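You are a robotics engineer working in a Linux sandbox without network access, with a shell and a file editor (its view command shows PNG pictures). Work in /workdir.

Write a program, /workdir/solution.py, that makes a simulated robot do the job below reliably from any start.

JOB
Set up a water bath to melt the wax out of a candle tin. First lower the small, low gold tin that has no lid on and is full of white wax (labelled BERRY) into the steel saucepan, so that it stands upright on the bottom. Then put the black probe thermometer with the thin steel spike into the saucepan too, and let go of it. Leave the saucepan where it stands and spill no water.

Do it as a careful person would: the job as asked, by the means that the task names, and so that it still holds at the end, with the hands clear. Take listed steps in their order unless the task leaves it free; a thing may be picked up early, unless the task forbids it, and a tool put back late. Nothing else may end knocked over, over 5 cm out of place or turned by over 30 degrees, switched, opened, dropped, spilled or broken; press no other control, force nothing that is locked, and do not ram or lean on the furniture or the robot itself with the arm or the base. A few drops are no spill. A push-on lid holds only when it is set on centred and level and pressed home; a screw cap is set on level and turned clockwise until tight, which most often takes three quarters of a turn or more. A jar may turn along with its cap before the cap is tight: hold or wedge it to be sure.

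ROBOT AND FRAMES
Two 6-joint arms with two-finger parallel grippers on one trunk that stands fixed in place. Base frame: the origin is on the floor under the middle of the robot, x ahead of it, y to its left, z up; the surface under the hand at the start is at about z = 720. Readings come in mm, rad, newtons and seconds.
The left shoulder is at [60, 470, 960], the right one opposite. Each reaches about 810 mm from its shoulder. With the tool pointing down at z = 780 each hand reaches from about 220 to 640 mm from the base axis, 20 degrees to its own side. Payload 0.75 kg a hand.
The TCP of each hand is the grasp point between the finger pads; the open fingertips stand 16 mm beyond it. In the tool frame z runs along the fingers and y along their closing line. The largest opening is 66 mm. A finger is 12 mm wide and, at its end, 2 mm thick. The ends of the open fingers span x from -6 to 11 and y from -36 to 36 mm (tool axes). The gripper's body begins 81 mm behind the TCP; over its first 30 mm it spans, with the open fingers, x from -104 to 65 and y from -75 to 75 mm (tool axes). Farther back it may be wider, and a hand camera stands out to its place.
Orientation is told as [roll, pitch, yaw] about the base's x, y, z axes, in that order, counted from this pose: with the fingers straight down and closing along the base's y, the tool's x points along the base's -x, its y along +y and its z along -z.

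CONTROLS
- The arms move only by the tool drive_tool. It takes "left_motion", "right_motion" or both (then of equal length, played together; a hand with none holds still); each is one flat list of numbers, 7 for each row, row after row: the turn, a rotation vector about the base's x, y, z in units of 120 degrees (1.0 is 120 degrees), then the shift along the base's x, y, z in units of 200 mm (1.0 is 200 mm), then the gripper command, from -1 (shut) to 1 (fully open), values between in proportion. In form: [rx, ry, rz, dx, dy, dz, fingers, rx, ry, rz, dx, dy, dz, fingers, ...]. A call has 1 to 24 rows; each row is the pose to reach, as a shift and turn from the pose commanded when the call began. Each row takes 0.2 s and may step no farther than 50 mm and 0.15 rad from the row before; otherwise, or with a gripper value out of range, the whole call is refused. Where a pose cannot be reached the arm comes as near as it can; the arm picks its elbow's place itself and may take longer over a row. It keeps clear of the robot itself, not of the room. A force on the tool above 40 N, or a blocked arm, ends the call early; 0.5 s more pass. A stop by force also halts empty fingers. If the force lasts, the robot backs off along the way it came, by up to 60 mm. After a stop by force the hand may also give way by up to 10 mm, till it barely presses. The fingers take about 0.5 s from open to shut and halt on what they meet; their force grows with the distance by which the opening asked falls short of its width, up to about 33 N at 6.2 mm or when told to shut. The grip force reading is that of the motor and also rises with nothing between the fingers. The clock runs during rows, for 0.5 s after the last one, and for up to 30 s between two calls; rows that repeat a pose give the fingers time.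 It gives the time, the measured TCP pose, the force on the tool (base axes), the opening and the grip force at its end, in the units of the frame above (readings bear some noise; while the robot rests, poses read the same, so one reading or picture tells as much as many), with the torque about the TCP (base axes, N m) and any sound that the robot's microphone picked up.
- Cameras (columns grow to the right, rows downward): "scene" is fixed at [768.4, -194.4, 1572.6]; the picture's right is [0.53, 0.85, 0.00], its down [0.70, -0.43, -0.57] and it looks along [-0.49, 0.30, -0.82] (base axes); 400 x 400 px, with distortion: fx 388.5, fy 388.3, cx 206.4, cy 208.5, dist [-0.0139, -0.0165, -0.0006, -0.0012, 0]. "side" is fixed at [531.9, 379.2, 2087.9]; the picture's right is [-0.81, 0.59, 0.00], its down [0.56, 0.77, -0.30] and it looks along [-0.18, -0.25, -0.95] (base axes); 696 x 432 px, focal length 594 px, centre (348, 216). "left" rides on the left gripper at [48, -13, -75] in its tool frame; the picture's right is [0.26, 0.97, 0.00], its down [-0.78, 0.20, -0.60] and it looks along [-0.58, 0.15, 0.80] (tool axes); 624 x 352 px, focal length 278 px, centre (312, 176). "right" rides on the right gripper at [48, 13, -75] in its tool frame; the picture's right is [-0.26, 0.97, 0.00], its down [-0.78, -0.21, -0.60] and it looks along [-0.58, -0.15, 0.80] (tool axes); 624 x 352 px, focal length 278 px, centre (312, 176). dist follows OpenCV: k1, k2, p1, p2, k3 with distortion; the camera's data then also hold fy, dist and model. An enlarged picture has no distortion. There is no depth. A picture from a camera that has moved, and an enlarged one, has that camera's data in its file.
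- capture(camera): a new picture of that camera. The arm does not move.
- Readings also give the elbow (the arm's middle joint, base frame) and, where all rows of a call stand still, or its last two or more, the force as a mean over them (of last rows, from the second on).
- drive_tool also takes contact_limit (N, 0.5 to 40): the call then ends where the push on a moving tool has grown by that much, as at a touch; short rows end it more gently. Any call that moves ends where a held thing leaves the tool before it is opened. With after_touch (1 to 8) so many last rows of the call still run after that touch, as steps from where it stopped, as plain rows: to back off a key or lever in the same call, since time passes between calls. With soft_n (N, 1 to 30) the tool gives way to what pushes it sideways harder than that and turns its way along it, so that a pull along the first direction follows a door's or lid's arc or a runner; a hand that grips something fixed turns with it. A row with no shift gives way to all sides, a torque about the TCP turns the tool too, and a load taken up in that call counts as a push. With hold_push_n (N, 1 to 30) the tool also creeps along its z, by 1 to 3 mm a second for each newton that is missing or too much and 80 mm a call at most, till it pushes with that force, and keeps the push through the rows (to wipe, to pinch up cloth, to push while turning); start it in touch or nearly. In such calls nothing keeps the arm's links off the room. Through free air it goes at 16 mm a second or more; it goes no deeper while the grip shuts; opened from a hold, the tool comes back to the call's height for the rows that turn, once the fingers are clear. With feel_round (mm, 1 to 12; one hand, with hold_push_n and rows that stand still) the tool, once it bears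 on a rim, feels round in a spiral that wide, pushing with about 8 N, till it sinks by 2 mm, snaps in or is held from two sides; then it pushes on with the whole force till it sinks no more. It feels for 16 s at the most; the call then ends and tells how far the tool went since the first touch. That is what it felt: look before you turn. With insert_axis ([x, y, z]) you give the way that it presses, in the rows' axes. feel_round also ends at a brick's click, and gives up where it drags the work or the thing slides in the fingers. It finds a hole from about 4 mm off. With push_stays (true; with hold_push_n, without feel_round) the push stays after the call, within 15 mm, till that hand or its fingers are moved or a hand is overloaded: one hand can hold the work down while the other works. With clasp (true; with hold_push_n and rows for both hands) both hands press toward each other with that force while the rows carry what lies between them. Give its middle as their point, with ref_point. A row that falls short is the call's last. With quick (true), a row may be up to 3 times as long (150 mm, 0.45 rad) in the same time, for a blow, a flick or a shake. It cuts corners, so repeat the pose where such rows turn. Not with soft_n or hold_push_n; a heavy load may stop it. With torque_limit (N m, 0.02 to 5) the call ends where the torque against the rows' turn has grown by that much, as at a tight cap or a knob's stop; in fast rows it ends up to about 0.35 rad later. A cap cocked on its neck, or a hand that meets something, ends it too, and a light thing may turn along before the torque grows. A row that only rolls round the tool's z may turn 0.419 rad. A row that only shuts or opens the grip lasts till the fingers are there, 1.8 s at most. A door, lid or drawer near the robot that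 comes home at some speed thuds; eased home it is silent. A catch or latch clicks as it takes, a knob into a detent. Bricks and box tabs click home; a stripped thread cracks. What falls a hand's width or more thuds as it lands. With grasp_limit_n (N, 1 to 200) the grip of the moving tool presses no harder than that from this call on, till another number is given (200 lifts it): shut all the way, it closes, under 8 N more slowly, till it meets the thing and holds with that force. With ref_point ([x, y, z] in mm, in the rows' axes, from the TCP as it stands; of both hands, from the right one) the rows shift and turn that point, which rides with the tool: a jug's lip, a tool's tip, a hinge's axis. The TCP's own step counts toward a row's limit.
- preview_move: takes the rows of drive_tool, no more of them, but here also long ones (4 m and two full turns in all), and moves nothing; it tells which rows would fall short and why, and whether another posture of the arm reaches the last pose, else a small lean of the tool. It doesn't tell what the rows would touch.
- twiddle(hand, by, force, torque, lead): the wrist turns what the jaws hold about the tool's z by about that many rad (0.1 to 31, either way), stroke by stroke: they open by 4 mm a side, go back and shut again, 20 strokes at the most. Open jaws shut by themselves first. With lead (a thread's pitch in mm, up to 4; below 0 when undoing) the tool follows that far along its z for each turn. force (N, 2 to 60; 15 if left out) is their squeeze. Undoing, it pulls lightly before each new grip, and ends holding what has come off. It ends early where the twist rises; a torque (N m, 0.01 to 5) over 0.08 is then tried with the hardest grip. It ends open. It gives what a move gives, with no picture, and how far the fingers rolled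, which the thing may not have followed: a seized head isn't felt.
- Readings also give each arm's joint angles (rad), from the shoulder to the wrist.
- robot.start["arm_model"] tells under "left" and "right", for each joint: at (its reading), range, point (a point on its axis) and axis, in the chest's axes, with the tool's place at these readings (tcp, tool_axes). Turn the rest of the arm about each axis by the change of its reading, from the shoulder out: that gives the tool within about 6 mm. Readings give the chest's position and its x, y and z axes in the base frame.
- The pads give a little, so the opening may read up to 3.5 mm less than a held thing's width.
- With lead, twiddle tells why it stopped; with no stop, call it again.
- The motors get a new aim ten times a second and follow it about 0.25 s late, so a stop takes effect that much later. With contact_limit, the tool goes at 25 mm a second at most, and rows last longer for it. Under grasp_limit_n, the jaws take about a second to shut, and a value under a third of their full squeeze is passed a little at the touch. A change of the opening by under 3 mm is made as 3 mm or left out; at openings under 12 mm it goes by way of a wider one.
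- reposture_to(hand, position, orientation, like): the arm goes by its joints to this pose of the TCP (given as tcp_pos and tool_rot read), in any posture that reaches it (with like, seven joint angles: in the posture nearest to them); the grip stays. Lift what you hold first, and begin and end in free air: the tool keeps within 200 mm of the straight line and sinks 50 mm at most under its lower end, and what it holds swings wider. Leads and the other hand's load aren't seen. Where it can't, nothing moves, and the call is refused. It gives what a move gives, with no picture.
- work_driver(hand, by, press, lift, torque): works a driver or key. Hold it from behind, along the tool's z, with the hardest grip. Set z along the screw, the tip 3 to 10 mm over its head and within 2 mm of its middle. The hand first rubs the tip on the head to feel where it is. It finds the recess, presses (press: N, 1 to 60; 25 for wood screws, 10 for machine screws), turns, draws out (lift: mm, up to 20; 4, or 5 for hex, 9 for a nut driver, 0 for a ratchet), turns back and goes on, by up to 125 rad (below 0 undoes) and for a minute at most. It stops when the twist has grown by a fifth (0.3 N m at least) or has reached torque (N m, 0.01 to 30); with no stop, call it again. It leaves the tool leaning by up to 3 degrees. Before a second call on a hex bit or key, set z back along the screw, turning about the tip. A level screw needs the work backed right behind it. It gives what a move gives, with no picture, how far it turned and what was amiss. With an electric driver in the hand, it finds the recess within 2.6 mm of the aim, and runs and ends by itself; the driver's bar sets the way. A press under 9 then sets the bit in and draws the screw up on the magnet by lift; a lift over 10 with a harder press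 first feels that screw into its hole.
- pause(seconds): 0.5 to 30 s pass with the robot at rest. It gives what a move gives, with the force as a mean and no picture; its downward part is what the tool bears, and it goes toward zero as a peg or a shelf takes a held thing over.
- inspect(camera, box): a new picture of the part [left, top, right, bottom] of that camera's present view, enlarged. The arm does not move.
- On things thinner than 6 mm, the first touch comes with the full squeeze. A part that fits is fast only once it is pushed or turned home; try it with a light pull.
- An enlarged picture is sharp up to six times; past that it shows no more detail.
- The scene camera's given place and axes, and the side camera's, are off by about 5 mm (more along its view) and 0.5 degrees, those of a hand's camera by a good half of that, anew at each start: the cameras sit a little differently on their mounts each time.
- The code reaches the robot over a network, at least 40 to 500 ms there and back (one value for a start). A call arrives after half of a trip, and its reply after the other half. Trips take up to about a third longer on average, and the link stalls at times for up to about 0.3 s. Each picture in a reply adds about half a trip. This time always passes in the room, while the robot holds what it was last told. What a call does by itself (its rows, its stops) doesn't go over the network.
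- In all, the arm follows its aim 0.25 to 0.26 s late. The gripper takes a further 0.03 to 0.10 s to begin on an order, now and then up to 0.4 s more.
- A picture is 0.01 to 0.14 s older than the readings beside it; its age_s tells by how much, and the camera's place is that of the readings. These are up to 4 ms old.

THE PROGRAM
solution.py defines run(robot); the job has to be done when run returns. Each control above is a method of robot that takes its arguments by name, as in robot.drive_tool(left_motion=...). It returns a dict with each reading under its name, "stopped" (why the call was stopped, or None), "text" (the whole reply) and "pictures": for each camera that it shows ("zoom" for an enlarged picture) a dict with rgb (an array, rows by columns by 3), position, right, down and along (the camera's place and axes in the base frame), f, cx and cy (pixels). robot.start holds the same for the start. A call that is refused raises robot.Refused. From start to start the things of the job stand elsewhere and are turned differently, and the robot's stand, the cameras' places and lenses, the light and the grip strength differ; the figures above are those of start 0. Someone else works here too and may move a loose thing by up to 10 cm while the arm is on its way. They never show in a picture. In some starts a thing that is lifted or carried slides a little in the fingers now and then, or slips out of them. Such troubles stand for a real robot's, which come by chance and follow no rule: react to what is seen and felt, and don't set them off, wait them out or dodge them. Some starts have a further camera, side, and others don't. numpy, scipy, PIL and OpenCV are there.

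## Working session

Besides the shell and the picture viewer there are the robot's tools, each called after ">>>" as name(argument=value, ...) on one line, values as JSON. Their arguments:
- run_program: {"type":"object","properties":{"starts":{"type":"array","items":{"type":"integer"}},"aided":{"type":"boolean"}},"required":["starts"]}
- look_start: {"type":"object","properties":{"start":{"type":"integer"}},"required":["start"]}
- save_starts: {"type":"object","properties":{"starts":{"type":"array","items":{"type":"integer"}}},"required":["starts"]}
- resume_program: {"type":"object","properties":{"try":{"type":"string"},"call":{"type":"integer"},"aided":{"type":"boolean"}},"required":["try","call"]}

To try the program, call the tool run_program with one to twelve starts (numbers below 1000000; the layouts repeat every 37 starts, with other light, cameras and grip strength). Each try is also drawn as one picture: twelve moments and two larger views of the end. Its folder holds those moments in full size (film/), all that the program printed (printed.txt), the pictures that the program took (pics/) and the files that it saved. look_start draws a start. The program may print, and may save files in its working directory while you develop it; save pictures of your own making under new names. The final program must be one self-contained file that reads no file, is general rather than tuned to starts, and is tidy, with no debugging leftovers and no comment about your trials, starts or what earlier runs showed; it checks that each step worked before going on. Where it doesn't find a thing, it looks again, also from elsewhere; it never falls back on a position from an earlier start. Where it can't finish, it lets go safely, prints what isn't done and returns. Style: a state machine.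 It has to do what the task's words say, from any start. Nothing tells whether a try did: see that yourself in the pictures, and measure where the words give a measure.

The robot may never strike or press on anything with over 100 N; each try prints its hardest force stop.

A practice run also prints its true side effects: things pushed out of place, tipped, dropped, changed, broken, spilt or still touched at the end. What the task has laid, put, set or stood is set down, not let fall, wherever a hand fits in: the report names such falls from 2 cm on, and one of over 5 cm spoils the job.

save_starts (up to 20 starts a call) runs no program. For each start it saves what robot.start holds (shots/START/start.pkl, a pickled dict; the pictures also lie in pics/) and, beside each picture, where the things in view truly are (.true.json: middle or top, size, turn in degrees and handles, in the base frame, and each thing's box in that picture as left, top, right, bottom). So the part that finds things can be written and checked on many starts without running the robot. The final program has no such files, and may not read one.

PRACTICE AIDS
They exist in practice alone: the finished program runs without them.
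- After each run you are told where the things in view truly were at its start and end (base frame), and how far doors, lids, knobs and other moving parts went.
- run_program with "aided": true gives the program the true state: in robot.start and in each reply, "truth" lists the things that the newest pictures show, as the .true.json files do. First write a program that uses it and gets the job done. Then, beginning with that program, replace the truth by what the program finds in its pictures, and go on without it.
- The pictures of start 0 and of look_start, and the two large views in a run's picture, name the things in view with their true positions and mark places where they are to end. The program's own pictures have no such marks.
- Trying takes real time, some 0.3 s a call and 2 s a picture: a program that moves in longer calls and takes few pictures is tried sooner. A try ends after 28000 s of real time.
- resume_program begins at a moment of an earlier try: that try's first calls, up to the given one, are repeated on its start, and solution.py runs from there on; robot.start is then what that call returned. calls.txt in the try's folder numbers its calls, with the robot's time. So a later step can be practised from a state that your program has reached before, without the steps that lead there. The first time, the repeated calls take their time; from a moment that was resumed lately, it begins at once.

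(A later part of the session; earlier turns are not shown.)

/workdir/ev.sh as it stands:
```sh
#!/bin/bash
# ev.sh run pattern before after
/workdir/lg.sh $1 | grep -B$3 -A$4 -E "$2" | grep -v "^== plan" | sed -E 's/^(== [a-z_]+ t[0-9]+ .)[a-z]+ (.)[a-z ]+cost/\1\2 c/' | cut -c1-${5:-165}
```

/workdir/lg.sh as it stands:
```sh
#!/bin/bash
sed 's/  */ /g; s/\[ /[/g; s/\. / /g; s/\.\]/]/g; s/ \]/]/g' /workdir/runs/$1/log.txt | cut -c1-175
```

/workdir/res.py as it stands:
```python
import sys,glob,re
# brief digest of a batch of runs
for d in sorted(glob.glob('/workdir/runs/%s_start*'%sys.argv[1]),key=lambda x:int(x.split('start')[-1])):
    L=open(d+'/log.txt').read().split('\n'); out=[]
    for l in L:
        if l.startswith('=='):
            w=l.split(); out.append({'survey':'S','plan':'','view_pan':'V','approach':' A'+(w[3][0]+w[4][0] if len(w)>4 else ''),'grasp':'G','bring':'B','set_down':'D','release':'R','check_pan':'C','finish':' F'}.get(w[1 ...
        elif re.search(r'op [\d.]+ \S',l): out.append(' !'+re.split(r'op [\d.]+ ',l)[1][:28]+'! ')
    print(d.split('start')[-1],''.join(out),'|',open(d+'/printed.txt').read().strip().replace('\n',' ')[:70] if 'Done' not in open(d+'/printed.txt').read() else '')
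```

>>> run_program(starts=[24,25,26,45,48,49,50,52,53,57,59,60])

```text
start 24: the program ran to its end; ended at 179 s after 163 calls; force stops 0; side effects: none; picture: runs/012_start24/film.png
truly, at the start (base frame, mm): candle tin middle [322.0, -79.0, 738.0], turned -91.0 degrees; saucepan top [405.0, 173.0, 726.0], turned 3.0 degrees; probe thermometer middle [469.0, -50.0, 728.0], turned 129.0 degrees; saucepan middle [477.0, 176.0, 763.0], turned 3.0 degrees; tin lid middle [400.0, -300.0, 726.0], turned -90.0 degrees; crumpled tissue middle [605.0, 24.0, 729.0], its own corners [[578.0, 60.0, 726.0], [584.0, -3.0, 720.0], [632.0, -6.0, 720.0], [626.0, 49.0, 721.0]], 61% lying open; scale power button middle [707.0, -133.0, 744.0], slid to -0.0 (shut 0.0, open 1.0); scale tare button middle [710.0, -150.0, 744.0], slid to -0.0 (shut 0.0, open 1.0); scale light button middle [712.0, -167.0, 744.0], slid to -0.0 (shut 0.0, open 1.0)
truly, at the end (base frame, mm): candle tin middle [406.0, 195.0, 744.0], turned -149.0 degrees; saucepan top [405.0, 173.0, 726.0], turned 3.0 degrees; probe thermometer middle [397.0, 156.0, 774.0], turned 2.0 degrees; saucepan middle [477.0, 176.0, 763.0], turned 3.0 degrees; thermometer power button middle [336.0, 155.0, 819.0], slid to -0.0 (shut 0.0, open 1.0); tin lid middle [400.0, -300.0, 726.0], turned -90.0 degrees; thermometer hold button middle [368.0, 156.0, 801.0], slid to -0.0 (shut 0.0, open 1.0)
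truly, parts that move: scale power button slides from 0 (shut) to 1 (open) mm: -0 at the start, -0 to -0 on the way, -0 at the end; scale tare button slides from 0 (shut) to 1 (open) mm: -0 at the start, -0 to -0 on the way, -0 at the end; scale light button slides from 0 (shut) to 1 (open) mm: -0 at the start, -0 to -0 on the way, -0 at the end; thermometer hold button slides from 0 (shut) to 1 (open) mm: -0 at the start, -0 to -0 on the way, -0 at the end; thermometer power button slides from 0 (shut) to 1 (open) mm: -0 at the start, -0 to -0 on the way, -0 at the end; notebook cover turns from 0 (shut) to 178 (open) degrees: -0 at the start, -0 to -0 on the way, -0 at the end; gas knob turns from 0 (shut) to -120 (open) degrees: -0 at the start, -0 to -0 on the way, -0 at the end; lighter button slides from 0 (shut) to 4 (open) mm: -0 at the start, -0 to -0 on the way, -0 at the end
Done: the tin stands in the saucepan and the thermometer leans in it.
t179 surveys 1 approaches 4 grasps 4

start 25: the program ran to its end; ended at 228 s after 154 calls; force stops 0; side effects: none; picture: runs/012_start25/film.png
truly, at the start (base frame, mm): candle tin middle [569.0, -160.0, 738.0], turned 152.0 degrees; saucepan top [577.0, 238.0, 726.0], turned -178.0 degrees; probe thermometer middle [327.0, -246.0, 728.0], turned -106.0 degrees; saucepan middle [505.0, 235.0, 763.0], turned -178.0 degrees; crumpled tissue middle [655.0, 24.0, 729.0], its own corners [[628.0, 60.0, 726.0], [634.0, -3.0, 720.0], [682.0, -6.0, 720.0], [676.0, 49.0, 721.0]], 61% lying open; tin lid middle [450.0, -300.0, 726.0], turned -90.0 degrees
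truly, at the end (base frame, mm): candle tin middle [565.0, 262.0, 744.0], turned 138.0 degrees; saucepan top [578.0, 238.0, 726.0], turned -178.0 degrees; probe thermometer middle [591.0, 224.0, 774.0], turned -162.0 degrees; saucepan middle [506.0, 236.0, 763.0], turned -178.0 degrees; tin lid middle [450.0, -300.0, 726.0], turned -90.0 degrees
truly, parts that move: thermometer power button slides from 0 (shut) to 1 (open) mm: -0 at the start, -0 to -0 on the way, -0 at the end; thermometer hold button slides from 0 (shut) to 1 (open) mm: -0 at the start, -0 to -0 on the way, -0 at the end; notebook cover turns from 0 (shut) to 178 (open) degrees: -0 at the start, -0 to -0 on the way, -0 at the end; scale tare button slides from 0 (shut) to 1 (open) mm: -0 at the start, -0 to -0 on the way, -0 at the end; scale light button slides from 0 (shut) to 1 (open) mm: -0 at the start, -0 to -0 on the way, -0 at the end; scale power button slides from 0 (shut) to 1 (open) mm: -0 at the start, -0 to -0 on the way, -0 at the end; lighter button slides from 0 (shut) to 4 (open) mm: -0 at the start, -0 to -0 on the way, -0 at the end; gas knob turns from 0 (shut) to -120 (open) degrees: -0 at the start, -0 to -0 on the way, -0 at the end
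Done: the tin stands in the saucepan and the thermometer leans in it.
t227 surveys 1 approaches 4 grasps 4

start 26: the program ran to its end; ended at 182 s after 174 calls; force stops 0; side effects: none; picture: runs/012_start26/film.png
truly, at the start (base frame, mm): candle tin middle [480.0, -79.0, 738.0], turned 73.0 degrees; saucepan top [296.0, 217.0, 726.0], turned 17.0 degrees; probe thermometer middle [229.0, -46.0, 728.0], turned 140.0 degrees; saucepan middle [365.0, 239.0, 763.0], turned 17.0 degrees; tin lid middle [350.0, -300.0, 726.0], turned -90.0 degrees; crumpled tissue middle [555.0, 24.0, 729.0], its own corners [[528.0, 60.0, 726.0], [534.0, -3.0, 720.0], [582.0, -6.0, 720.0], [576.0, 49.0, 721.0]], 61% lying open; scale power button middle [657.0, -133.0, 744.0], slid to -0.0 (shut 0.0, open 1.0); scale tare button middle [660.0, -150.0, 744.0], slid to -0.0 (shut 0.0, open 1.0); scale light button middle [662.0, -167.0, 744.0], slid to -0.0 (shut 0.0, open 1.0); paper tissue middle [615.0, -287.0, 720.0], its own corners [[543.0, -273.0, 720.0], [597.0, -358.0, 720.0], [687.0, -301.0, 720.0], [633.0, -216.0, 720.0]], 100% lying open; notebook cover middle [588.0, -340.0, 726.0], turned to -0.0 degrees (shut 0.0, open 178.0); notebook middle [588.0, -340.0, 723.0], turned -75.0 degrees; lighter middle [644.0, 68.0, 726.0], turned -60.0 degrees
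truly, at the end (base frame, mm): candle tin middle [296.0, 241.0, 744.0], turned 105.0 degrees; saucepan top [296.0, 217.0, 726.0], turned 17.0 degrees; probe thermometer middle [288.0, 198.0, 774.0], turned 1.0 degrees; saucepan middle [365.0, 239.0, 763.0], turned 17.0 degrees; thermometer power button middle [226.0, 198.0, 819.0], slid to -0.0 (shut 0.0, open 1.0); thermometer hold button middle [259.0, 199.0, 801.0], slid to -0.0 (shut 0.0, open 1.0); tin lid middle [350.0, -300.0, 726.0], turned -90.0 degrees; spoon middle [540.0, -485.0, 729.0], turned 6.0 degrees; fresh tissue middle [529.0, -600.0, 721.0], its own corners [[481.0, -545.0, 721.0], [470.0, -644.0, 720.0], [573.0, -655.0, 720.0], [582.0, -555.0, 720.0]], 100% lying open
truly, parts that move: scale power button slides from 0 (shut) to 1 (open) mm: -0 at the start, -0 to -0 on the way, -0 at the end; scale tare button slides from 0 (shut) to 1 (open) mm: -0 at the start, -0 to -0 on the way, -0 at the end; scale light button slides from 0 (shut) to 1 (open) mm: -0 at the start, -0 to -0 on the way, -0 at the end; notebook cover turns from 0 (shut) to 178 (open) degrees: -0 at the start, -0 to -0 on the way, -0 at the end; thermometer power button slides from 0 (shut) to 1 (open) mm: -0 at the start, -0 to -0 on the way, -0 at the end; thermometer hold button slides from 0 (shut) to 1 (open) mm: -0 at the start, -0 to -0 on the way, -0 at the end; lighter button slides from 0 (shut) to 4 (open) mm: -0 at the start, -0 to -0 on the way, -0 at the end; gas knob turns from 0 (shut) to -120 (open) degrees: -0 at the start, -0 to -0 on the way, -0 at the end
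Done: the tin stands in the saucepan and the thermometer leans in it.
t182 surveys 2 approaches 5 grasps 4 search

start 45: the program ran to its end; ended at 288 s after 252 calls; force stops 0; side effects: none; picture: runs/012_start45/film.png
truly, at the start (base frame, mm): candle tin middle [318.0, -148.0, 738.0], turned 86.0 degrees; saucepan top [334.0, 189.0, 726.0], turned -16.0 degrees; probe thermometer middle [512.0, -171.0, 728.0], turned 86.0 degrees; saucepan middle [403.0, 169.0, 763.0], turned -16.0 degrees; tin lid middle [400.0, -350.0, 726.0], turned -90.0 degrees; crumpled tissue middle [605.0, -26.0, 729.0], its own corners [[578.0, 10.0, 726.0], [584.0, -53.0, 720.0], [632.0, -56.0, 720.0], [626.0, -1.0, 721.0]], 61% lying open; scale power button middle [707.0, -183.0, 744.0], slid to -0.0 (shut 0.0, open 1.0); scale tare button middle [709.0, -200.0, 744.0], slid to -0.0 (shut 0.0, open 1.0); scale light button middle [712.0, -217.0, 744.0], slid to -0.0 (shut 0.0, open 1.0); paper tissue middle [665.0, -337.0, 720.0], its own corners [[593.0, -324.0, 720.0], [647.0, -408.0, 720.0], [736.0, -351.0, 720.0], [683.0, -267.0, 720.0]], 100% lying open; notebook cover middle [638.0, -390.0, 726.0], turned to -0.0 degrees (shut 0.0, open 178.0); notebook middle [638.0, -390.0, 723.0], turned -76.0 degrees
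truly, at the end (base frame, mm): candle tin middle [322.0, 215.0, 744.0], turned 43.0 degrees; saucepan top [334.0, 189.0, 726.0], turned -16.0 degrees; probe thermometer middle [330.0, 168.0, 774.0], turned 12.0 degrees; saucepan middle [403.0, 169.0, 763.0], turned -16.0 degrees; tin lid middle [400.0, -350.0, 726.0], turned -90.0 degrees; thermometer power button middle [269.0, 159.0, 819.0], slid to -0.0 (shut 0.0, open 1.0); thermometer hold button middle [300.0, 166.0, 801.0], slid to -0.0 (shut 0.0, open 1.0)
truly, parts that move: scale power button slides from 0 (shut) to 1 (open) mm: -0 at the start, -0 to -0 on the way, -0 at the end; scale tare button slides from 0 (shut) to 1 (open) mm: -0 at the start, -0 to -0 on the way, -0 at the end; scale light button slides from 0 (shut) to 1 (open) mm: -0 at the start, -0 to -0 on the way, -0 at the end; notebook cover turns from 0 (shut) to 178 (open) degrees: -0 at the start, -0 to -0 on the way, -0 at the end; thermometer hold button slides from 0 (shut) to 1 (open) mm: -0 at the start, -0 to -0 on the way, -0 at the end; thermometer power button slides from 0 (shut) to 1 (open) mm: -0 at the start, -0 to -0 on the way, -0 at the end; lighter button slides from 0 (shut) to 4 (open) mm: -0 at the start, -0 to -0 on the way, -0 at the end; gas knob turns from 0 (shut) to -120 (open) degrees: -0 at the start, -0 to -0 on the way, -0 at the end
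Done: the tin stands in the saucepan and the thermometer leans in it.
t288 surveys 4 approaches 8 grasps 7 lost search lost search lost search

start 48: the program ran to its end; ended at 208 s after 206 calls; force stops 0; side effects: none; picture: runs/012_start48/film.png
truly, at the start (base frame, mm): candle tin middle [430.0, -115.0, 738.0], turned -91.0 degrees; saucepan top [362.0, 213.0, 726.0], turned -112.0 degrees; probe thermometer middle [423.0, -270.0, 728.0], turned -97.0 degrees; saucepan middle [335.0, 146.0, 763.0], turned -112.0 degrees; tin lid middle [350.0, -300.0, 726.0], turned -90.0 degrees; crumpled tissue middle [555.0, 24.0, 729.0], its own corners [[528.0, 60.0, 726.0], [534.0, -3.0, 720.0], [582.0, -6.0, 720.0], [576.0, 49.0, 721.0]], 61% lying open
truly, at the end (base frame, mm): candle tin middle [340.0, 200.0, 744.0], turned -87.0 degrees; saucepan top [362.0, 213.0, 726.0], turned -112.0 degrees; probe thermometer middle [370.0, 231.0, 774.0], turned -46.0 degrees; saucepan middle [335.0, 146.0, 763.0], turned -112.0 degrees; thermometer power button middle [324.0, 273.0, 819.0], slid to -0.0 (shut 0.0, open 1.0); thermometer hold button middle [347.0, 250.0, 800.0], slid to -0.0 (shut 0.0, open 1.0); tin lid middle [350.0, -300.0, 726.0], turned -90.0 degrees; spoon middle [540.0, -485.0, 729.0], turned 6.0 degrees; fresh tissue middle [529.0, -600.0, 721.0], its own corners [[480.0, -545.0, 721.0], [470.0, -644.0, 720.0], [573.0, -655.0, 720.0], [582.0, -556.0, 720.0]], 100% lying open
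truly, parts that move: thermometer power button slides from 0 (shut) to 1 (open) mm: -0 at the start, -0 to -0 on the way, -0 at the end; thermometer hold button slides from 0 (shut) to 1 (open) mm: -0 at the start, -0 to -0 on the way, -0 at the end; scale power button slides from 0 (shut) to 1 (open) mm: -0 at the start, -0 to -0 on the way, -0 at the end; scale tare button slides from 0 (shut) to 1 (open) mm: -0 at the start, -0 to -0 on the way, -0 at the end; scale light button slides from 0 (shut) to 1 (open) mm: -0 at the start, -0 to -0 on the way, -0 at the end; notebook cover turns from 0 (shut) to 178 (open) degrees: -0 at the start, -0 to -0 on the way, -0 at the end; lighter button slides from 0 (shut) to 4 (open) mm: -0 at the start, -0 to -0 on the way, -0 at the end; gas knob turns from 0 (shut) to -120 (open) degrees: -0 at the start, -0 to -0 on the way, -0 at the end
Done: the tin stands in the saucepan and the thermometer leans in it.
t207 surveys 3 approaches 6 grasps 6 lost search lost search

start 49: the program ran to its end; ended at 141 s after 120 calls; force stops 0; side effects: none; picture: runs/012_start49/film.png
truly, at the start (base frame, mm): candle tin middle [381.0, -17.0, 738.0], turned 29.0 degrees; saucepan top [502.0, 281.0, 726.0], turned -178.0 degrees; probe thermometer middle [567.0, -79.0, 728.0], turned -53.0 degrees; saucepan middle [430.0, 278.0, 763.0], turned -178.0 degrees; tin lid middle [400.0, -250.0, 726.0], turned -90.0 degrees
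truly, at the end (base frame, mm): candle tin middle [506.0, 259.0, 744.0], turned 29.0 degrees; saucepan top [502.0, 281.0, 726.0], turned -178.0 degrees; probe thermometer middle [502.0, 298.0, 773.0], turned -153.0 degrees; saucepan middle [430.0, 278.0, 763.0], turned -178.0 degrees; thermometer hold button middle [528.0, 310.0, 800.0], slid to -0.0 (shut 0.0, open 1.0); thermometer power button middle [557.0, 325.0, 818.0], slid to -0.0 (shut 0.0, open 1.0); tin lid middle [400.0, -250.0, 726.0], turned -90.0 degrees; fresh tissue middle [579.0, -550.0, 721.0], its own corners [[531.0, -495.0, 721.0], [520.0, -594.0, 720.0], [623.0, -605.0, 720.0], [632.0, -505.0, 720.0]], 100% lying open
truly, parts that move: thermometer power button slides from 0 (shut) to 1 (open) mm: -0 at the start, -0 to -0 on the way, -0 at the end; thermometer hold button slides from 0 (shut) to 1 (open) mm: -0 at the start, -0 to -0 on the way, -0 at the end; scale power button slides from 0 (shut) to 1 (open) mm: -0 at the start, -0 to -0 on the way, -0 at the end; scale tare button slides from 0 (shut) to 1 (open) mm: -0 at the start, -0 to -0 on the way, -0 at the end; scale light button slides from 0 (shut) to 1 (open) mm: -0 at the start, -0 to -0 on the way, -0 at the end; lighter button slides from 0 (shut) to 4 (open) mm: -0 at the start, -0 to -0 on the way, -0 at the end; notebook cover turns from 0 (shut) to 178 (open) degrees: -0 at the start, -0 to -0 on the way, -0 at the end; gas knob turns from 0 (shut) to -120 (open) degrees: -0 at the start, -0 to -0 on the way, -0 at the end
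Done: the tin stands in the saucepan and the thermometer leans in it.
t141 surveys 1 approaches 3 grasps 3

start 50: the program ran to its end; ended at 167 s after 158 calls; force stops 0; side effects: none; picture: runs/012_start50/film.png
truly, at the start (base frame, mm): candle tin middle [558.0, -114.0, 738.0], turned -77.0 degrees; saucepan top [388.0, 39.0, 726.0], turned 89.0 degrees; probe thermometer middle [279.0, -177.0, 728.0], turned 148.0 degrees; saucepan middle [389.0, 111.0, 763.0], turned 89.0 degrees; tin lid middle [400.0, -350.0, 726.0], turned -90.0 degrees; notebook cover middle [638.0, -390.0, 726.0], turned to -0.0 degrees (shut 0.0, open 178.0); notebook middle [638.0, -390.0, 723.0], turned -75.0 degrees; paper tissue middle [665.0, -337.0, 720.0], its own corners [[593.0, -323.0, 720.0], [647.0, -408.0, 720.0], [737.0, -351.0, 720.0], [683.0, -266.0, 720.0]], 100% lying open; scale light button middle [712.0, -217.0, 744.0], slid to -0.0 (shut 0.0, open 1.0); scale tare button middle [710.0, -200.0, 744.0], slid to -0.0 (shut 0.0, open 1.0); scale power button middle [707.0, -183.0, 744.0], slid to -0.0 (shut 0.0, open 1.0); crumpled tissue middle [605.0, -26.0, 729.0], its own corners [[578.0, 10.0, 726.0], [584.0, -53.0, 720.0], [632.0, -56.0, 720.0], [626.0, -1.0, 721.0]], 61% lying open; rag middle [751.0, -274.0, 730.0], its own corners [[705.0, -242.0, 724.0], [725.0, -303.0, 722.0], [789.0, -309.0, 725.0], [788.0, -243.0, 726.0]], 54% lying open; spoon middle [590.0, -535.0, 729.0], turned 6.0 degrees
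truly, at the end (base frame, mm): candle tin middle [411.0, 36.0, 744.0], turned -69.0 degrees; saucepan top [388.0, 39.0, 726.0], turned 89.0 degrees; probe thermometer middle [362.0, 40.0, 774.0], turned -73.0 degrees; saucepan middle [389.0, 111.0, 763.0], turned 89.0 degrees; tin lid middle [400.0, -350.0, 726.0], turned -90.0 degrees; thermometer power button middle [346.0, 100.0, 820.0], slid to -0.0 (shut 0.0, open 1.0)
truly, parts that move: notebook cover turns from 0 (shut) to 178 (open) degrees: -0 at the start, -0 to -0 on the way, -0 at the end; scale light button slides from 0 (shut) to 1 (open) mm: -0 at the start, -0 to -0 on the way, -0 at the end; scale tare button slides from 0 (shut) to 1 (open) mm: -0 at the start, -0 to -0 on the way, -0 at the end; scale power button slides from 0 (shut) to 1 (open) mm: -0 at the start, -0 to -0 on the way, -0 at the end; thermometer power button slides from 0 (shut) to 1 (open) mm: -0 at the start, -0 to -0 on the way, -0 at the end; thermometer hold button slides from 0 (shut) to 1 (open) mm: -0 at the start, -0 to -0 on the way, -0 at the end; lighter button slides from 0 (shut) to 4 (open) mm: -0 at the start, -0 to -0 on the way, -0 at the end
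Done: the tin stands in the saucepan and the thermometer leans in it.
t167 surveys 4 approaches 5 grasps 4 lost search lost search recover search

start 52: the program ran to its end; ended at 152 s after 137 calls; force stops 0; side effects: none; picture: runs/012_start52/film.png
truly, at the start (base frame, mm): candle tin middle [239.0, -55.0, 738.0], turned -180.0 degrees; saucepan top [301.0, 218.0, 726.0], turned 8.0 degrees; probe thermometer middle [317.0, -19.0, 728.0], turned 105.0 degrees; saucepan middle [372.0, 228.0, 763.0], turned 8.0 degrees; thermometer power button middle [337.0, -92.0, 738.0], slid to -0.0 (shut 0.0, open 1.0); crumpled tissue middle [555.0, 24.0, 729.0], its own corners [[528.0, 60.0, 726.0], [534.0, -3.0, 720.0], [582.0, -6.0, 720.0], [576.0, 49.0, 721.0]], 61% lying open; tin lid middle [350.0, -300.0, 726.0], turned -90.0 degrees; lighter middle [644.0, 68.0, 726.0], turned -60.0 degrees; scale power button middle [657.0, -133.0, 744.0], slid to -0.0 (shut 0.0, open 1.0); scale tare button middle [659.0, -150.0, 744.0], slid to -0.0 (shut 0.0, open 1.0); lighter button middle [667.0, 40.0, 726.0], slid to -0.0 (shut 0.0, open 4.0); scale light button middle [662.0, -167.0, 744.0], slid to -0.0 (shut 0.0, open 1.0)
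truly, at the end (base frame, mm): candle tin middle [276.0, 216.0, 744.0], turned 173.0 degrees; saucepan top [301.0, 218.0, 726.0], turned 8.0 degrees; probe thermometer middle [313.0, 227.0, 773.0], turned -82.0 degrees; saucepan middle [372.0, 228.0, 763.0], turned 8.0 degrees; thermometer power button middle [304.0, 288.0, 818.0], slid to -0.0 (shut 0.0, open 1.0); thermometer hold button middle [309.0, 256.0, 800.0], slid to -0.0 (shut 0.0, open 1.0); tin lid middle [350.0, -300.0, 726.0], turned -90.0 degrees; spoon middle [540.0, -485.0, 729.0], turned 6.0 degrees; fresh tissue middle [529.0, -600.0, 721.0], its own corners [[480.0, -545.0, 721.0], [470.0, -644.0, 720.0], [573.0, -655.0, 720.0], [582.0, -556.0, 720.0]], 100% lying open
truly, parts that move: thermometer power button slides from 0 (shut) to 1 (open) mm: -0 at the start, -0 to -0 on the way, -0 at the end; scale power button slides from 0 (shut) to 1 (open) mm: -0 at the start, -0 to -0 on the way, -0 at the end; scale tare button slides from 0 (shut) to 1 (open) mm: -0 at the start, -0 to -0 on the way, -0 at the end; lighter button slides from 0 (shut) to 4 (open) mm: -0 at the start, -0 to -0 on the way, -0 at the end; scale light button slides from 0 (shut) to 1 (open) mm: -0 at the start, -0 to -0 on the way, -0 at the end; thermometer hold button slides from 0 (shut) to 1 (open) mm: -0 at the start, -0 to -0 on the way, -0 at the end; notebook cover turns from 0 (shut) to 178 (open) degrees: -0 at the start, -0 to -0 on the way, -0 at the end; gas knob turns from 0 (shut) to -120 (open) degrees: -0 at the start, -0 to -0 on the way, -0 at the end
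Done: the tin stands in the saucepan and the thermometer leans in it.
t152 surveys 1 approaches 4 grasps 3

start 53: the program ran to its end; ended at 163 s after 160 calls; force stops 0; side effects: none; picture: runs/012_start53/film.png
truly, at the start (base frame, mm): candle tin middle [360.0, -64.0, 738.0], turned -84.0 degrees; saucepan top [388.0, 163.0, 726.0], turned 105.0 degrees; probe thermometer middle [230.0, -146.0, 728.0], turned 134.0 degrees; saucepan middle [370.0, 233.0, 763.0], turned 105.0 degrees; tin lid middle [350.0, -300.0, 726.0], turned -90.0 degrees; crumpled tissue middle [555.0, 24.0, 729.0], its own corners [[528.0, 60.0, 726.0], [534.0, -3.0, 720.0], [582.0, -6.0, 720.0], [576.0, 49.0, 721.0]], 61% lying open; lighter middle [644.0, 68.0, 726.0], turned -60.0 degrees; scale power button middle [657.0, -133.0, 744.0], slid to -0.0 (shut 0.0, open 1.0); scale tare button middle [659.0, -150.0, 744.0], slid to -0.0 (shut 0.0, open 1.0); scale light button middle [662.0, -167.0, 744.0], slid to -0.0 (shut 0.0, open 1.0); black pen middle [702.0, 210.0, 725.0], turned 111.0 degrees; notebook cover middle [588.0, -340.0, 726.0], turned to -0.0 degrees (shut 0.0, open 178.0); paper tissue middle [615.0, -287.0, 720.0], its own corners [[543.0, -274.0, 720.0], [597.0, -358.0, 720.0], [686.0, -301.0, 720.0], [633.0, -217.0, 720.0]], 100% lying open; notebook middle [588.0, -340.0, 723.0], turned -76.0 degrees
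truly, at the end (base frame, mm): candle tin middle [384.0, 143.0, 744.0], turned -106.0 degrees; saucepan top [388.0, 163.0, 726.0], turned 105.0 degrees; probe thermometer middle [381.0, 184.0, 774.0], turned -5.0 degrees; saucepan middle [370.0, 233.0, 763.0], turned 105.0 degrees; thermometer power button middle [320.0, 187.0, 819.0], slid to -0.0 (shut 0.0, open 1.0); tin lid middle [350.0, -300.0, 726.0], turned -90.0 degrees; thermometer hold button middle [352.0, 184.0, 801.0], slid to -0.0 (shut 0.0, open 1.0); spoon middle [540.0, -485.0, 729.0], turned 6.0 degrees; fresh tissue middle [529.0, -600.0, 721.0], its own corners [[480.0, -545.0, 721.0], [470.0, -644.0, 720.0], [573.0, -655.0, 720.0], [582.0, -556.0, 720.0]], 100% lying open; notebook cover middle [588.0, -340.0, 726.0], turned to -0.0 degrees (shut 0.0, open 178.0)
truly, parts that move: scale power button slides from 0 (shut) to 1 (open) mm: -0 at the start, -0 to -0 on the way, -0 at the end; scale tare button slides from 0 (shut) to 1 (open) mm: -0 at the start, -0 to -0 on the way, -0 at the end; scale light button slides from 0 (shut) to 1 (open) mm: -0 at the start, -0 to -0 on the way, -0 at the end; notebook cover turns from 0 (shut) to 178 (open) degrees: -0 at the start, -0 to -0 on the way, -0 at the end; thermometer power button slides from 0 (shut) to 1 (open) mm: -0 at the start, -0 to -0 on the way, -0 at the end; thermometer hold button slides from 0 (shut) to 1 (open) mm: -0 at the start, -0 to -0 on the way, -0 at the end; lighter button slides from 0 (shut) to 4 (open) mm: -0 at the start, -0 to -0 on the way, -0 at the end
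Done: the tin stands in the saucepan and the thermometer leans in it.
t163 surveys 3 approaches 5 grasps 4 search lost search

start 57: the program ran to its end; ended at 377 s after 274 calls; force stops 0; side effects: thermo hold was changed; picture: runs/012_start57/film.png
truly, at the start (base frame, mm): candle tin middle [550.0, -104.0, 738.0], turned 100.0 degrees; saucepan top [477.0, 73.0, 726.0], turned 175.0 degrees; probe thermometer middle [357.0, -125.0, 728.0], turned 161.0 degrees; saucepan middle [405.0, 79.0, 763.0], turned 175.0 degrees; tin lid middle [450.0, -300.0, 726.0], turned -90.0 degrees
truly, at the end (base frame, mm): candle tin middle [450.0, 84.0, 744.0], turned 10.0 degrees; saucepan top [476.0, 73.0, 726.0], turned 175.0 degrees; probe thermometer middle [482.0, 58.0, 773.0], turned 46.0 degrees; saucepan middle [405.0, 79.0, 763.0], turned 175.0 degrees; tin lid middle [450.0, -300.0, 726.0], turned -90.0 degrees
truly, parts that move: thermometer hold button slides from 0 (shut) to 1 (open) mm: -0 at the start, -0 to -0 on the way, -0 at the end; thermometer power button slides from 0 (shut) to 1 (open) mm: -0 at the start, -0 to -0 on the way, -0 at the end; scale power button slides from 0 (shut) to 1 (open) mm: -0 at the start, -0 to -0 on the way, -0 at the end; scale tare button slides from 0 (shut) to 1 (open) mm: -0 at the start, -0 to -0 on the way, -0 at the end; scale light button slides from 0 (shut) to 1 (open) mm: -0 at the start, -0 to -0 on the way, -0 at the end; notebook cover turns from 0 (shut) to 178 (open) degrees: -0 at the start, -0 to -0 on the way, -0 at the end; lighter button slides from 0 (shut) to 4 (open) mm: -0 at the start, -0 to -0 on the way, -0 at the end
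Done: the tin stands in the saucepan and the thermometer leans in it.
t376 surveys 4 approaches 8 grasps 7 lost recover search lost recover search lost recover search

start 59: the program ran to its end; ended at 225 s after 183 calls; force stops 0; side effects: thermo hold was changed; picture: runs/012_start59/film.png
truly, at the start (base frame, mm): candle tin middle [475.0, 34.0, 738.0], turned 33.0 degrees; saucepan top [458.0, 219.0, 726.0], turned 87.0 degrees; probe thermometer middle [278.0, -90.0, 728.0], turned -170.0 degrees; saucepan middle [461.0, 291.0, 763.0], turned 87.0 degrees; tin lid middle [400.0, -250.0, 726.0], turned -90.0 degrees
truly, at the end (base frame, mm): candle tin middle [476.0, 195.0, 744.0], turned 32.0 degrees; saucepan top [458.0, 219.0, 726.0], turned 88.0 degrees; probe thermometer middle [444.0, 226.0, 773.0], turned 36.0 degrees; saucepan middle [461.0, 291.0, 763.0], turned 88.0 degrees; thermometer power button middle [395.0, 188.0, 818.0], slid to -0.0 (shut 0.0, open 1.0); thermometer hold button middle [421.0, 208.0, 800.0], slid to -0.0 (shut 0.0, open 1.0); tin lid middle [400.0, -250.0, 726.0], turned -90.0 degrees; fresh tissue middle [579.0, -550.0, 721.0], its own corners [[531.0, -495.0, 721.0], [520.0, -594.0, 720.0], [623.0, -605.0, 720.0], [632.0, -505.0, 720.0]], 100% lying open
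truly, parts that move: thermometer hold button slides from 0 (shut) to 1 (open) mm: -0 at the start, -0 to -0 on the way, -0 at the end; thermometer power button slides from 0 (shut) to 1 (open) mm: -0 at the start, -0 to -0 on the way, -0 at the end; scale power button slides from 0 (shut) to 1 (open) mm: -0 at the start, -0 to -0 on the way, -0 at the end; scale tare button slides from 0 (shut) to 1 (open) mm: -0 at the start, -0 to -0 on the way, -0 at the end; scale light button slides from 0 (shut) to 1 (open) mm: -0 at the start, -0 to -0 on the way, -0 at the end; lighter button slides from 0 (shut) to 4 (open) mm: -0 at the start, -0 to -0 on the way, -0 at the end; notebook cover turns from 0 (shut) to 178 (open) degrees: -0 at the start, -0 to -0 on the way, -0 at the end
Done: the tin stands in the saucepan and the thermometer leans in it.
t224 surveys 3 approaches 5 grasps 5 lost search lost search

start 60: the program ran to its end; ended at 371 s after 343 calls; force stops 0; side effects: none; picture: runs/012_start60/film.png
truly, at the start (base frame, mm): candle tin middle [473.0, -138.0, 738.0], turned 73.0 degrees; saucepan top [372.0, 61.0, 726.0], turned 80.0 degrees; probe thermometer middle [279.0, -114.0, 728.0], turned -170.0 degrees; saucepan middle [384.0, 132.0, 763.0], turned 80.0 degrees; crumpled tissue middle [555.0, 24.0, 729.0], its own corners [[528.0, 60.0, 726.0], [534.0, -3.0, 720.0], [582.0, -6.0, 720.0], [576.0, 49.0, 721.0]], 61% lying open; lighter middle [644.0, 68.0, 726.0], turned -60.0 degrees; tin lid middle [350.0, -300.0, 726.0], turned -90.0 degrees
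truly, at the end (base frame, mm): candle tin middle [359.0, 41.0, 744.0], turned 85.0 degrees; saucepan top [372.0, 61.0, 726.0], turned 80.0 degrees; probe thermometer middle [366.0, 92.0, 777.0], turned -150.0 degrees; saucepan middle [384.0, 132.0, 763.0], turned 80.0 degrees; tin lid middle [350.0, -300.0, 726.0], turned -90.0 degrees; fresh tissue middle [529.0, -600.0, 721.0], its own corners [[480.0, -545.0, 721.0], [470.0, -644.0, 720.0], [573.0, -655.0, 720.0], [582.0, -556.0, 720.0]], 100% lying open; spoon middle [540.0, -485.0, 729.0], turned 6.0 degrees; notebook cover middle [588.0, -340.0, 726.0], turned to -0.0 degrees (shut 0.0, open 178.0); notebook middle [588.0, -340.0, 723.0], turned -76.0 degrees
truly, parts that move: thermometer power button slides from 0 (shut) to 1 (open) mm: -0 at the start, -0 to -0 on the way, -0 at the end; thermometer hold button slides from 0 (shut) to 1 (open) mm: -0 at the start, -0 to -0 on the way, -0 at the end; scale power button slides from 0 (shut) to 1 (open) mm: -0 at the start, -0 to -0 on the way, -0 at the end; scale tare button slides from 0 (shut) to 1 (open) mm: -0 at the start, -0 to -0 on the way, -0 at the end; notebook cover turns from 0 (shut) to 178 (open) degrees: -0 at the start, -0 to -0 on the way, -0 at the end; lighter button slides from 0 (shut) to 4 (open) mm: -0 at the start, -0 to -0 on the way, -0 at the end; scale light button slides from 0 (shut) to 1 (open) mm: -0 at the start, -0 to -0 on the way, -0 at the end
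Done: the tin stands in the saucepan and the thermometer leans in it.
t371 surveys 6 approaches 8 grasps 8 put_back lost recover search lost recover search put_back put_back lost recover search
```

```bash
cd /workdir && python3 res.py 012; ./ev.sh 012_start59 "stopped in row" 7 9 175 | head -60
```

```text
24 S ArcGBDRV AlcGBDRC ArtGBDR AltGBDRC F | 
25 S ArcGBDRV AlcGBDRC ArtGBDR AltGBDRC F | 
26 S Arc <search>S ArcGBDRV AlcGBDRC ArtGBDR AltGBDRC F | 
45 S Arc ArcGBDRV AlcGBDRC ArtG !stopped in row 2 (right hand!  <lost> <search>S ArtGB !stopped in row 10 (right han!  <lost> <search>S ArtG !stopped in row 2 (right hand!  <lost> <search>S ArtGBDR AltGBDRC F | 
48 S ArcGB !stopped in row 1 (right hand!  <lost> <search>S ArcGBDRV AlcGBDRC ArtGBDR AltGB !stopped in row 4 (left hand)!  <lost> <search>S AltGBDRC F | 
49 SV AlcGBDRC ArtGBDR AltGBDRC F | 
50 SV ArcGB !stopped in row 1 (right hand!  <lost> <search>S ArcG !stopped in row 2 (right hand!  <lost> <search>S ArcGBDRC Art <recover> <search>S ArtGBDRC F | 
52 SV Alc AlcGBDRC ArtGBDR AltGBDRC F | 
53 S Arc <search>S ArcGB !stopped in row 6 (right hand!  <lost> <search>SV AlcGBDRC ArtGBDR AltGBDRC F | 
57 S ArcGBDRV AlcGBDRC ArtGB !stopped in row 4 (right hand!  <lost> <recover> <search>S ArtGB !stopped in row 4 (right hand!  <lost> <recover> <search>S ArtGBDR AltG !stopped in row 1 (left hand)!  <lost> <recover> <search>S Alt AltGBDRC F | 
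59 SV AlcG !stopped in row 2 (left hand)!  <lost> <search>S AlcGBDRC ArtGBDR AltG !stopped in row 1 (left hand)!  <lost> <search>S AltGBDRC F | 
60 SV ArcG <put_back>R ArcGBDRC ArtGB !stopped in row 3 (right hand!  <lost> <recover> <search>S ArtG !stopped in row 5 (right hand! B <lost> <recover> <search>S ArtGBB <put_back>RVSV ArtGBB <put_back>RVSV ArtG !stopped in row 3 (right hand!  <lost> <recover> <search>S ArtGBDRC F | 
 l t33 cmd [2.7 2 0.6] [-0.1 0.2 0.2] got [2.9 0.2 1] [-0.4 0.2 0] at [471 36.6 746.6] F [-17 20 4] op 65.9 
 l t34 cmd [-0 -0 -3] [0 0 0] got [0.2 0.7 -2.6] [-0.1 0.4 0.1] at [471.2 37.3 744] F [-13 14 6] op 65.9 
 l t35 cmd [-0 -0 -1.8] [0 0 0] got [-0.4 0.4 -2.6] [0.2 0.1 0] at [470.8 37.7 741.4] F [-15 19 7] op 65.9 
 fit o013 candl ok sup 0.94 seen 0.80 [477.8 35.8 717.3] d [0.2 -0.8 -0.3] n [0 0] yaw 165
== grasp t35 lc c 9.2 src [477.8 35.8 717.3] hold [6 0 24.6] [0 15 0] place [462.4 236.2 727] -90 skew [-3 -0.4 0]
 l t37 cmd [0 0 0] [0 0 0] got [1.1 0 0.3] [-0 -0.3 0] at [471.9 37.7 741.7] F [-10 10 5] op 56.8 
 l t38 cmd [0 0 35] [0 0 0] got [-3 3.3 10.7] [1.2 1 0] at [468.9 41 752.4] F [10 -13 -10] op 56.8 
 l t40 cmd [3 -3.3 24.3] [-1.2 -1 -0.1] got [2.7 -4.1 25.5] [-1.2 -0.8 0.1] at [471.6 36.9 777.9] F [-4 6 0] op 0.0 stopped in row 2 (left hand): the held thing left the tool;
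 fit o014 candl NO sup 0.13 seen 0.45 [480.6 33.2 750] d [3.2 -2.1 -3.4] n [-0.2 -4.1] yaw 165
 fit o014 candl NO sup 0.11 seen 0.45 [480.6 33.6 748.3] d [3.1 -1.8 1.8] n [0.3 -4.3] yaw 165
== lost t40 lc c 9.2 src [477.8 35.8 717.3] hold [6.1 0 24.4] [0.2 15 -0.1] place [462.4 236.2 727] -90 skew [-3 -0.4 0]
 l t42 cmd [0 0 0] [0 0 0] got [0.6 -0.6 0.3] [-0.3 -0.2 0] at [472.2 36.3 778.2] F [-1 2 0] op 65.7 
 l t43 cmd [0 0 106.8] [0 0 0] got [-0.4 -0.2 87] [1.5 1.1 -0.1] at [471.8 36.1 865.2] F [-4 4 -9] op 65.7 
 l t44 cmd [0.4 0.2 19.8] [-1.5 -1.1 0] got [1.8 -2.2 22.1] [-1.5 -1.2 0.2] at [473.6 33.9 887.3] F [12 -14 -3] op 65.7 
== search t44 lc c 9.2 src [477.8 35.8 717.3] hold [6.1 0 24.4] [0.2 15 -0.1] place [462.4 236.2 727] -90 skew [-3 -0.4 0]
 l t50 cmd [-123.3 309.4 101.3] [-23.4 6.1 136.3] got [-118.2 306.4 125.1] [-17.8 7.4 137] at [355.4 340.3 1012.4] F [12 -8 2] op 65.7 
 l t52 cmd [-50.4 126.6 41.4] [-0.7 2.2 56.7] got [-50.1 125.3 44] [0 4.1 56.1] at [305.3 465.6 1056.4] F [10 -1 0] op 65.7 
--
 l t166 cmd [-0 -0 -3] [0 0 0] got [0.1 -0.6 -1.8] [-0.2 -0.1 -0] at [329.2 0.6 742.4] F [-2 2 6] op 50.0 
 l t166 cmd [-0 -0 -3] [0 0 0] got [-0.1 0.5 -4.5] [0 0.1 -0.1] at [329.1 1.1 737.9] F [-2 4 4] op 50.0 
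 l t167 cmd [-0 -0 -1.5] [0 0 0] got [-0.3 0.9 -2.8] [0.3 0.1 0] at [328.8 2 735.1] F [-8 16 7] op 50.0 
 fit o038 therm ok sup 0.91 seen 0.86 [327.7 -0.1 717.7] d [-0.4 0.1 -0.2] n [0 0] yaw -6
== grasp t167 lt c 1.0 src [327.7 -0.1 717.7] hold [1.7 0 19.1] [0 -7 0] place [407.8 210.7 788.3] 30 skew [-3.7 -1.5 0]
 l t169 cmd [0 0 0] [0 0 0] got [0.2 -0.2 0] [-0.1 0 -0] at [329 1.8 735.1] F [-8 15 6] op 20.2 
 l t170 cmd [0 0 35] [0 0 0] got [-2.1 5.1 14.6] [1.7 0.7 -0] at [326.9 6.9 749.7] F [3 -8 -9] op 21.0 
 l t172 cmd [2.1 -5.1 20.4] [-1.7 -0.7 -0.1] got [0.3 -1 4.1] [-0.4 -0 -0.1] at [327.2 5.9 753.8] F [3 -9 0] op 0.0 stopped in row 1 (left hand): the held thing left the tool;
 fit o039 therm NO sup 0.61 seen 0.23 [326.7 5.7 731.8] d [0.8 -0.7 -4.7] n [-4.3 -0.8] yaw -7
 fit o039 therm NO sup 0.95 seen 0.23 [328.5 6 722.7] d [2.5 -0.4 -11] n [-4.5 -0.8] yaw -8
== lost t172 lt c 1.0 src [327.7 -0.1 717.7] hold [1.1 0 17.4] [-0 -6.7 -0.1] place [407.8 210.7 788.3] 30 skew [-3.7 -1.5 0]
 l t173 cmd [0 0 0] [0 0 0] got [-0.1 0.8 0.2] [0.3 0 0] at [327.1 6.7 754] F [-4 10 0] op 36.0 
 l t175 cmd [0 0 131] [0 0 0] got [-1.1 1.5 114.1] [1.7 0.7 -0] at [326 8.2 868.1] F [-2 4 -8] op 36.0 
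 l t176 cmd [1.1 -1.5 16.9] [-1.7 -0.7 -0.1] got [0.4 -2.8 19.2] [-1.9 -0.7 0.1] at [326.4 5.4 887.3] F [2 -6 -4] op 36.0 
== search t176 lt c 1.0 src [327.7 -0.1 717.7] hold [1.1 0 17.4] [-0 -6.7 -0.1] place [407.8 210.7 788.3] 30 skew [-3.7 -1.5 0]
 l t179 cmd [-26.5 464.5 142.7] [-0.6 9.6 6.6] got [-24.5 457.8 159.3] [-3.7 6.1 6] at [301.9 463.2 1046.6] F [-1 0 -10] op 36.0 
== survey t179 lt c 1.0 src [327.7 -0.1 717.7] hold [1.1 0 17.4] [-0 -6.7 -0.1] place [407.8 210.7 788.3] 30 skew [-3.7 -1.5 0]
```

```bash
cd /workdir && ./lg.sh 012_start60 | grep -n -E "^==|sauce" | grep -v "== plan" | sed -E 's/ skew.*//; s/thermometer/t/; s/candle tin/c/' | cut -c1-150 | sed -n '28,95p'
```

```text
153:== approach t118 right t cost 11.3 src [251.1 -96.7 720] hold [-4.2 2.7 23.9] [-10.8 23.3 177.2] place [423.7 77.1 791] 180
170:== grasp t136 right t cost 11.3 src [261.8 -101 720.2] hold [-4.2 2.7 23.9] [-10.8 23.3 177.2] place [423.7 77.1 791] 180
177:== bring t142 right t cost 11.3 src [341.8 -101 720.2] hold [-3.7 4.3 23.6] [10.7 -23.6 -177.5] place [423.7 77.1 791] 180
181:== lost t146 right t cost 11.3 src [341.8 -101 720.2] hold [-3.7 4.3 23.6] [10.7 -23.6 -177.5] place [426.1 63.3 791] 165
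183:== recover t148 right t cost 11.3 src [341.8 -101 720.2] hold [-3.7 4.3 23.6] [10.7 -23.6 -177.5] place [426.1 63.3 791] 165
186: fit o043 sauce ok sup 0.82 seen 0.83 [366.3 59 720.2] d [-6.1 -2.1 -3] n [1.7 0.5] yaw 82
189: fit o044 sauce ok sup 0.81 seen 0.83 [371 60.7 721.6] d [-1 0 -0.9] n [-0.5 -0.9] yaw 82
194: fit o045 sauce ok sup 0.86 seen 0.82 [374.5 56.3 722.6] d [5.4 -1.4 2.5] n [0.1 1.6] yaw 82
196:== search t160 right t cost 11.3 src [341.8 -101 720.2] hold [-3.7 4.3 23.6] [10.7 -23.6 -177.5] place [426.1 63.3 791] 165
198:== survey t164 right t cost 11.3 src [341.8 -101 720.2] hold [-3.7 4.3 23.6] [10.7 -23.6 -177.5] place [426.1 63.3 791] 165
201:== approach t164 right t cost 8.6 src [294.2 -121.6 720] hold [-1.7 0.9 20.4] [-11 -7.8 -179.2] place [408.6 109 791.9] -150
219:== grasp t183 right t cost 8.6 src [306.2 -127.6 719.5] hold [-1.7 0.9 20.4] [-11 -7.8 -179.2] place [408.6 109 791.9] -150
227:== bring t190 right t cost 8.6 src [336.2 -127.6 719.5] hold [0.8 1.1 19.4] [-11.4 -8.2 -179.1] place [408.6 109 791.9] -150
233: fit o054 sauce NO sup 0.70 seen 0.08 [375.3 49.8 722.1] d [0.5 -11.9 -0.6] n [-0 -0] yaw 82
234: fit o054 sauce ok sup 0.45 seen 0.25 [534.6 -97.5 731.2] d [-14.2 2.7 8.5] n [-0.1 -0.5] yaw -0
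235:== bring t194 right t cost 8.6 src [336.2 -127.6 719.5] hold [-0.7 0.8 17.2] [-12.2 -8.2 -178.4] place [568.3 -51.1 800.5] -150
239: fit o055 sauce NO sup 0.59 seen 0.09 [554.7 -90.9 720.8] d [20.2 7.5 -10.4] n [0.5 0.4] yaw 82
240: fit o055 sauce NO sup 0.19 seen 0.35 [743 -163.8 727.8] d [7.5 0.6 -3.4] n [-0.3 0.5] yaw 0
241: fit o055 sauce NO sup 0.33 seen 0.33 [629.6 97.3 717.5] d [8.1 3.6 -13.7] n [0.2 0.6] yaw -0
242:== put_back t197 right t cost 8.6 src [336.2 -127.6 719.5] hold [-0.4 1.1 17.7] [-13 -8.2 -179.3] place [585.8 -82.3 799] 180
250:== release t206 right t cost 8.6 src [336.2 -127.6 719.5] hold [-0.4 1.1 17.7] [-13 -8.2 -179.3] place [336.2 -127.6 719.5] -171
256:== view_pan t210 right t cost 6.1 src [339.3 -134.1 719.1] hold [3 0.9 19.3] [-5 0 0] place [585.8 -82.3 799] 180
260: fit o057 sauce NO sup 0.19 seen 0.75 [527.6 -91.3 737.8] d [-6.9 7 6.5] n [1.2 0.4] yaw 82
261: fit o057 sauce NO sup 0.22 seen 0.96 [621.6 -95.4 728] d [-8.9 -0.1 -3.3] n [4.4 -1.1] yaw 0
262: fit o057 sauce NO sup 0.16 seen 0.82 [541.8 -70.8 729.9] d [-7.7 -5.5 -1.3] n [1 -0.3] yaw 0
264: fit o058 sauce NO sup 0.07 seen 0.78 [534.1 -108.8 738.7] d [-0.4 -10.5 7.5] n [3.2 -0.3] yaw 82
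265: fit o058 sauce NO sup 0.24 seen 0.76 [649 -141.3 735.4] d [-2.5 -1 4.2] n [0.3 0.1] yaw -0
266: fit o058 sauce NO sup 0.27 seen 0.60 [680.9 -54.5 744] d [-9.7 -13.2 12.8] n [0.2 1] yaw -0
268: fit o059 sauce NO sup 0.20 seen 0.83 [546.4 -88.3 725.5] d [11.9 10 -5.7] n [0.4 -0.6] yaw 82
269: fit o059 sauce NO sup 0.22 seen 0.63 [634.8 -82.5 721.7] d [4.3 -5.2 -9.6] n [3.6 -0.3] yaw 0
270: fit o059 sauce NO sup 0.14 seen 1.00 [748.1 -164.2 718.6] d [21.5 -14.9 -12.6] n [-1.3 2.2] yaw 0
272:== survey t222 right t cost 6.1 src [339.3 -134.1 719.1] hold [3 0.9 19.3] [-5 0 0] place [585.8 -82.3 799] 180
273: fit o061 sauce NO sup 0.07 seen 1.00 [123.3 -223.9 720] d [-8.7 -7.9 0] n [0 0] yaw 0
274: fit o062 sauce NO sup 0.07 seen 1.00 [122.7 -166.2 720] d [-9.3 -10.2 0] n [0 0] yaw 0
275: fit o063 sauce NO sup 0.03 seen 0.91 [234.9 401.2 720] d [-5.1 5.2 0] n [0 0] yaw 0
276: fit o064 sauce NO sup 0.14 seen 1.00 [278.7 405.2 720] d [8.7 0.2 0] n [0 0] yaw 0
277: fit o066 sauce ok sup 0.97 seen 1.00 [376.6 65.7 720] d [-1.4 -0.3 0] n [0 0] yaw 0
279:== view_pan t222 right t cost 4.0 src [339.3 -134.1 719.1] hold [-1.7 0 19.1] [11 0 179.7] place [417.9 95.7 786.9] -135
281: fit o067 sauce ok sup 0.78 seen 0.76 [367.8 61.7 721.4] d [-8.8 -4 1.4] n [1.3 -0.4] yaw 80
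282: fit o067 sauce ok sup 0.81 seen 0.78 [367.9 61.6 721.3] d [-2.7 -1.1 1.3] n [1.3 -0.4] yaw 0
285:== approach t227 right t cost 8.0 src [339.3 -134.1 719.1] hold [-1.7 0.9 20.4] [-11 -7.8 -179.2] place [406 107.4 791.9] -150
303:== grasp t242 right t cost 8.0 src [340.9 -135.2 719.7] hold [-1.7 0.9 20.4] [-11 -7.8 -179.2] place [406 107.4 791.9] -150
309:== bring t246 right t cost 8.0 src [340.9 -135.2 719.7] hold [0.4 0.7 19.8] [-11.1 -7.5 -179.3] place [406 107.4 791.9] -150
314: fit o073 sauce NO sup 0.64 seen 0.11 [374 46.9 723.2] d [1.7 -13.3 0.5] n [0 0] yaw 80
315: fit o073 sauce ok sup 0.47 seen 0.28 [562.3 -107 724.3] d [13 -2.2 1.6] n [-0.5 -0.2] yaw -0
316:== bring t250 right t cost 8.0 src [340.9 -135.2 719.7] hold [-0.9 -0.7 18.2] [-12.8 -7.6 -176.8] place [595.3 -60.2 793.5] -150
320: fit o074 sauce NO sup 0.65 seen 0.10 [552.2 -95.4 729.9] d [-9.3 12 5.6] n [0 -0.4] yaw 80
321: fit o074 sauce NO sup 0.20 seen 0.42 [762.9 -180.9 720.1] d [12.4 -4.5 -4.2] n [-1 1.1] yaw 0
322: fit o074 sauce NO sup 0.36 seen 0.34 [770.9 -57.4 729.6] d [-6.6 -7 5.3] n [0 0.1] yaw -0
323:== put_back t252 right t cost 8.0 src [340.9 -135.2 719.7] hold [1 0.8 20.7] [22.2 7.1 178] place [612.8 -91.4 792.1] 180
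331:== release t261 right t cost 8.0 src [340.9 -135.2 719.7] hold [1 0.8 20.7] [22.2 7.1 178] place [340.9 -135.2 719.7] -172
337:== view_pan t266 right t cost 6.7 src [340.7 -131.9 716.9] hold [-1.7 0.9 20.4] [-11 -7.8 -179.2] place [612.8 -91.4 792.1] 180
341: fit o076 sauce NO sup 0.16 seen 0.79 [554.8 -105.8 713.9] d [-6.7 1.6 -10.4] n [0.9 0.5] yaw 80
342: fit o076 sauce NO sup 0.08 seen 0.81 [743.8 -174.8 714.4] d [11.3 -7.4 -9.9] n [0.1 -1.1] yaw 0
343: fit o076 sauce NO sup 0.20 seen 0.88 [635.7 -105.4 725.5] d [-3.7 -1 1.2] n [1.6 -0] yaw 0
345: fit o077 sauce NO sup 0.14 seen 0.74 [549.3 -113 730] d [-12.2 -5.6 5.7] n [1.8 0.6] yaw 80
346: fit o077 sauce NO sup 0.20 seen 0.80 [663.2 -139 717.8] d [2.7 7.4 -6.5] n [0.4 -2.4] yaw 0
347: fit o077 sauce NO sup 0.26 seen 0.89 [691 5.1 722.5] d [0.5 1.5 -1.8] n [0 -1.4] yaw 0
349: fit o078 sauce NO sup 0.21 seen 0.70 [548.4 -95.6 721.7] d [-13.1 11.8 -2.6] n [1.8 0.9] yaw 80
350: fit o078 sauce NO sup 0.24 seen 0.68 [662.7 -98.1 699.8] d [17.2 -8.7 -24.5] n [0.4 -0.6] yaw 0
351: fit o078 sauce NO sup 0.13 seen 1.00 [748.4 -165.2 721.7] d [12.9 -9.8 -2.6] n [-1.9 0.5] yaw 0
353:== survey t278 right t cost 6.7 src [340.7 -131.9 716.9] hold [-1.7 0.9 20.4] [-11 -7.8 -179.2] place [612.8 -91.4 792.1] 180
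354: fit o080 sauce NO sup 0.07 seen 1.00 [122.5 -76.8 720] d [-9.5 -10.8 0] n [0 0] yaw 0
355: fit o081 sauce NO sup 0.07 seen 1.00 [123.1 -223.3 720] d [-8.9 -7.3 0] n [0 0] yaw 0
356: fit o082 sauce NO sup 0.14 seen 1.00 [279.2 405.1 720] d [9.2 0.1 0] n [0 0] yaw 0
357: fit o083 sauce NO sup 0.11 seen 0.84 [433.9 402.7 720] d [4.9 3.7 0] n [0 0] yaw 0
358: fit o085 sauce ok sup 0.96 seen 1.00 [376.6 65.6 720] d [-1.4 -0.4 0] n [0 0] yaw 0
360:== view_pan t278 right t cost 4.0 src [340.7 -131.9 716.9] hold [-1.7 0 19.1] [11 0 179.7] place [417.9 95.6 786.9] -135
```

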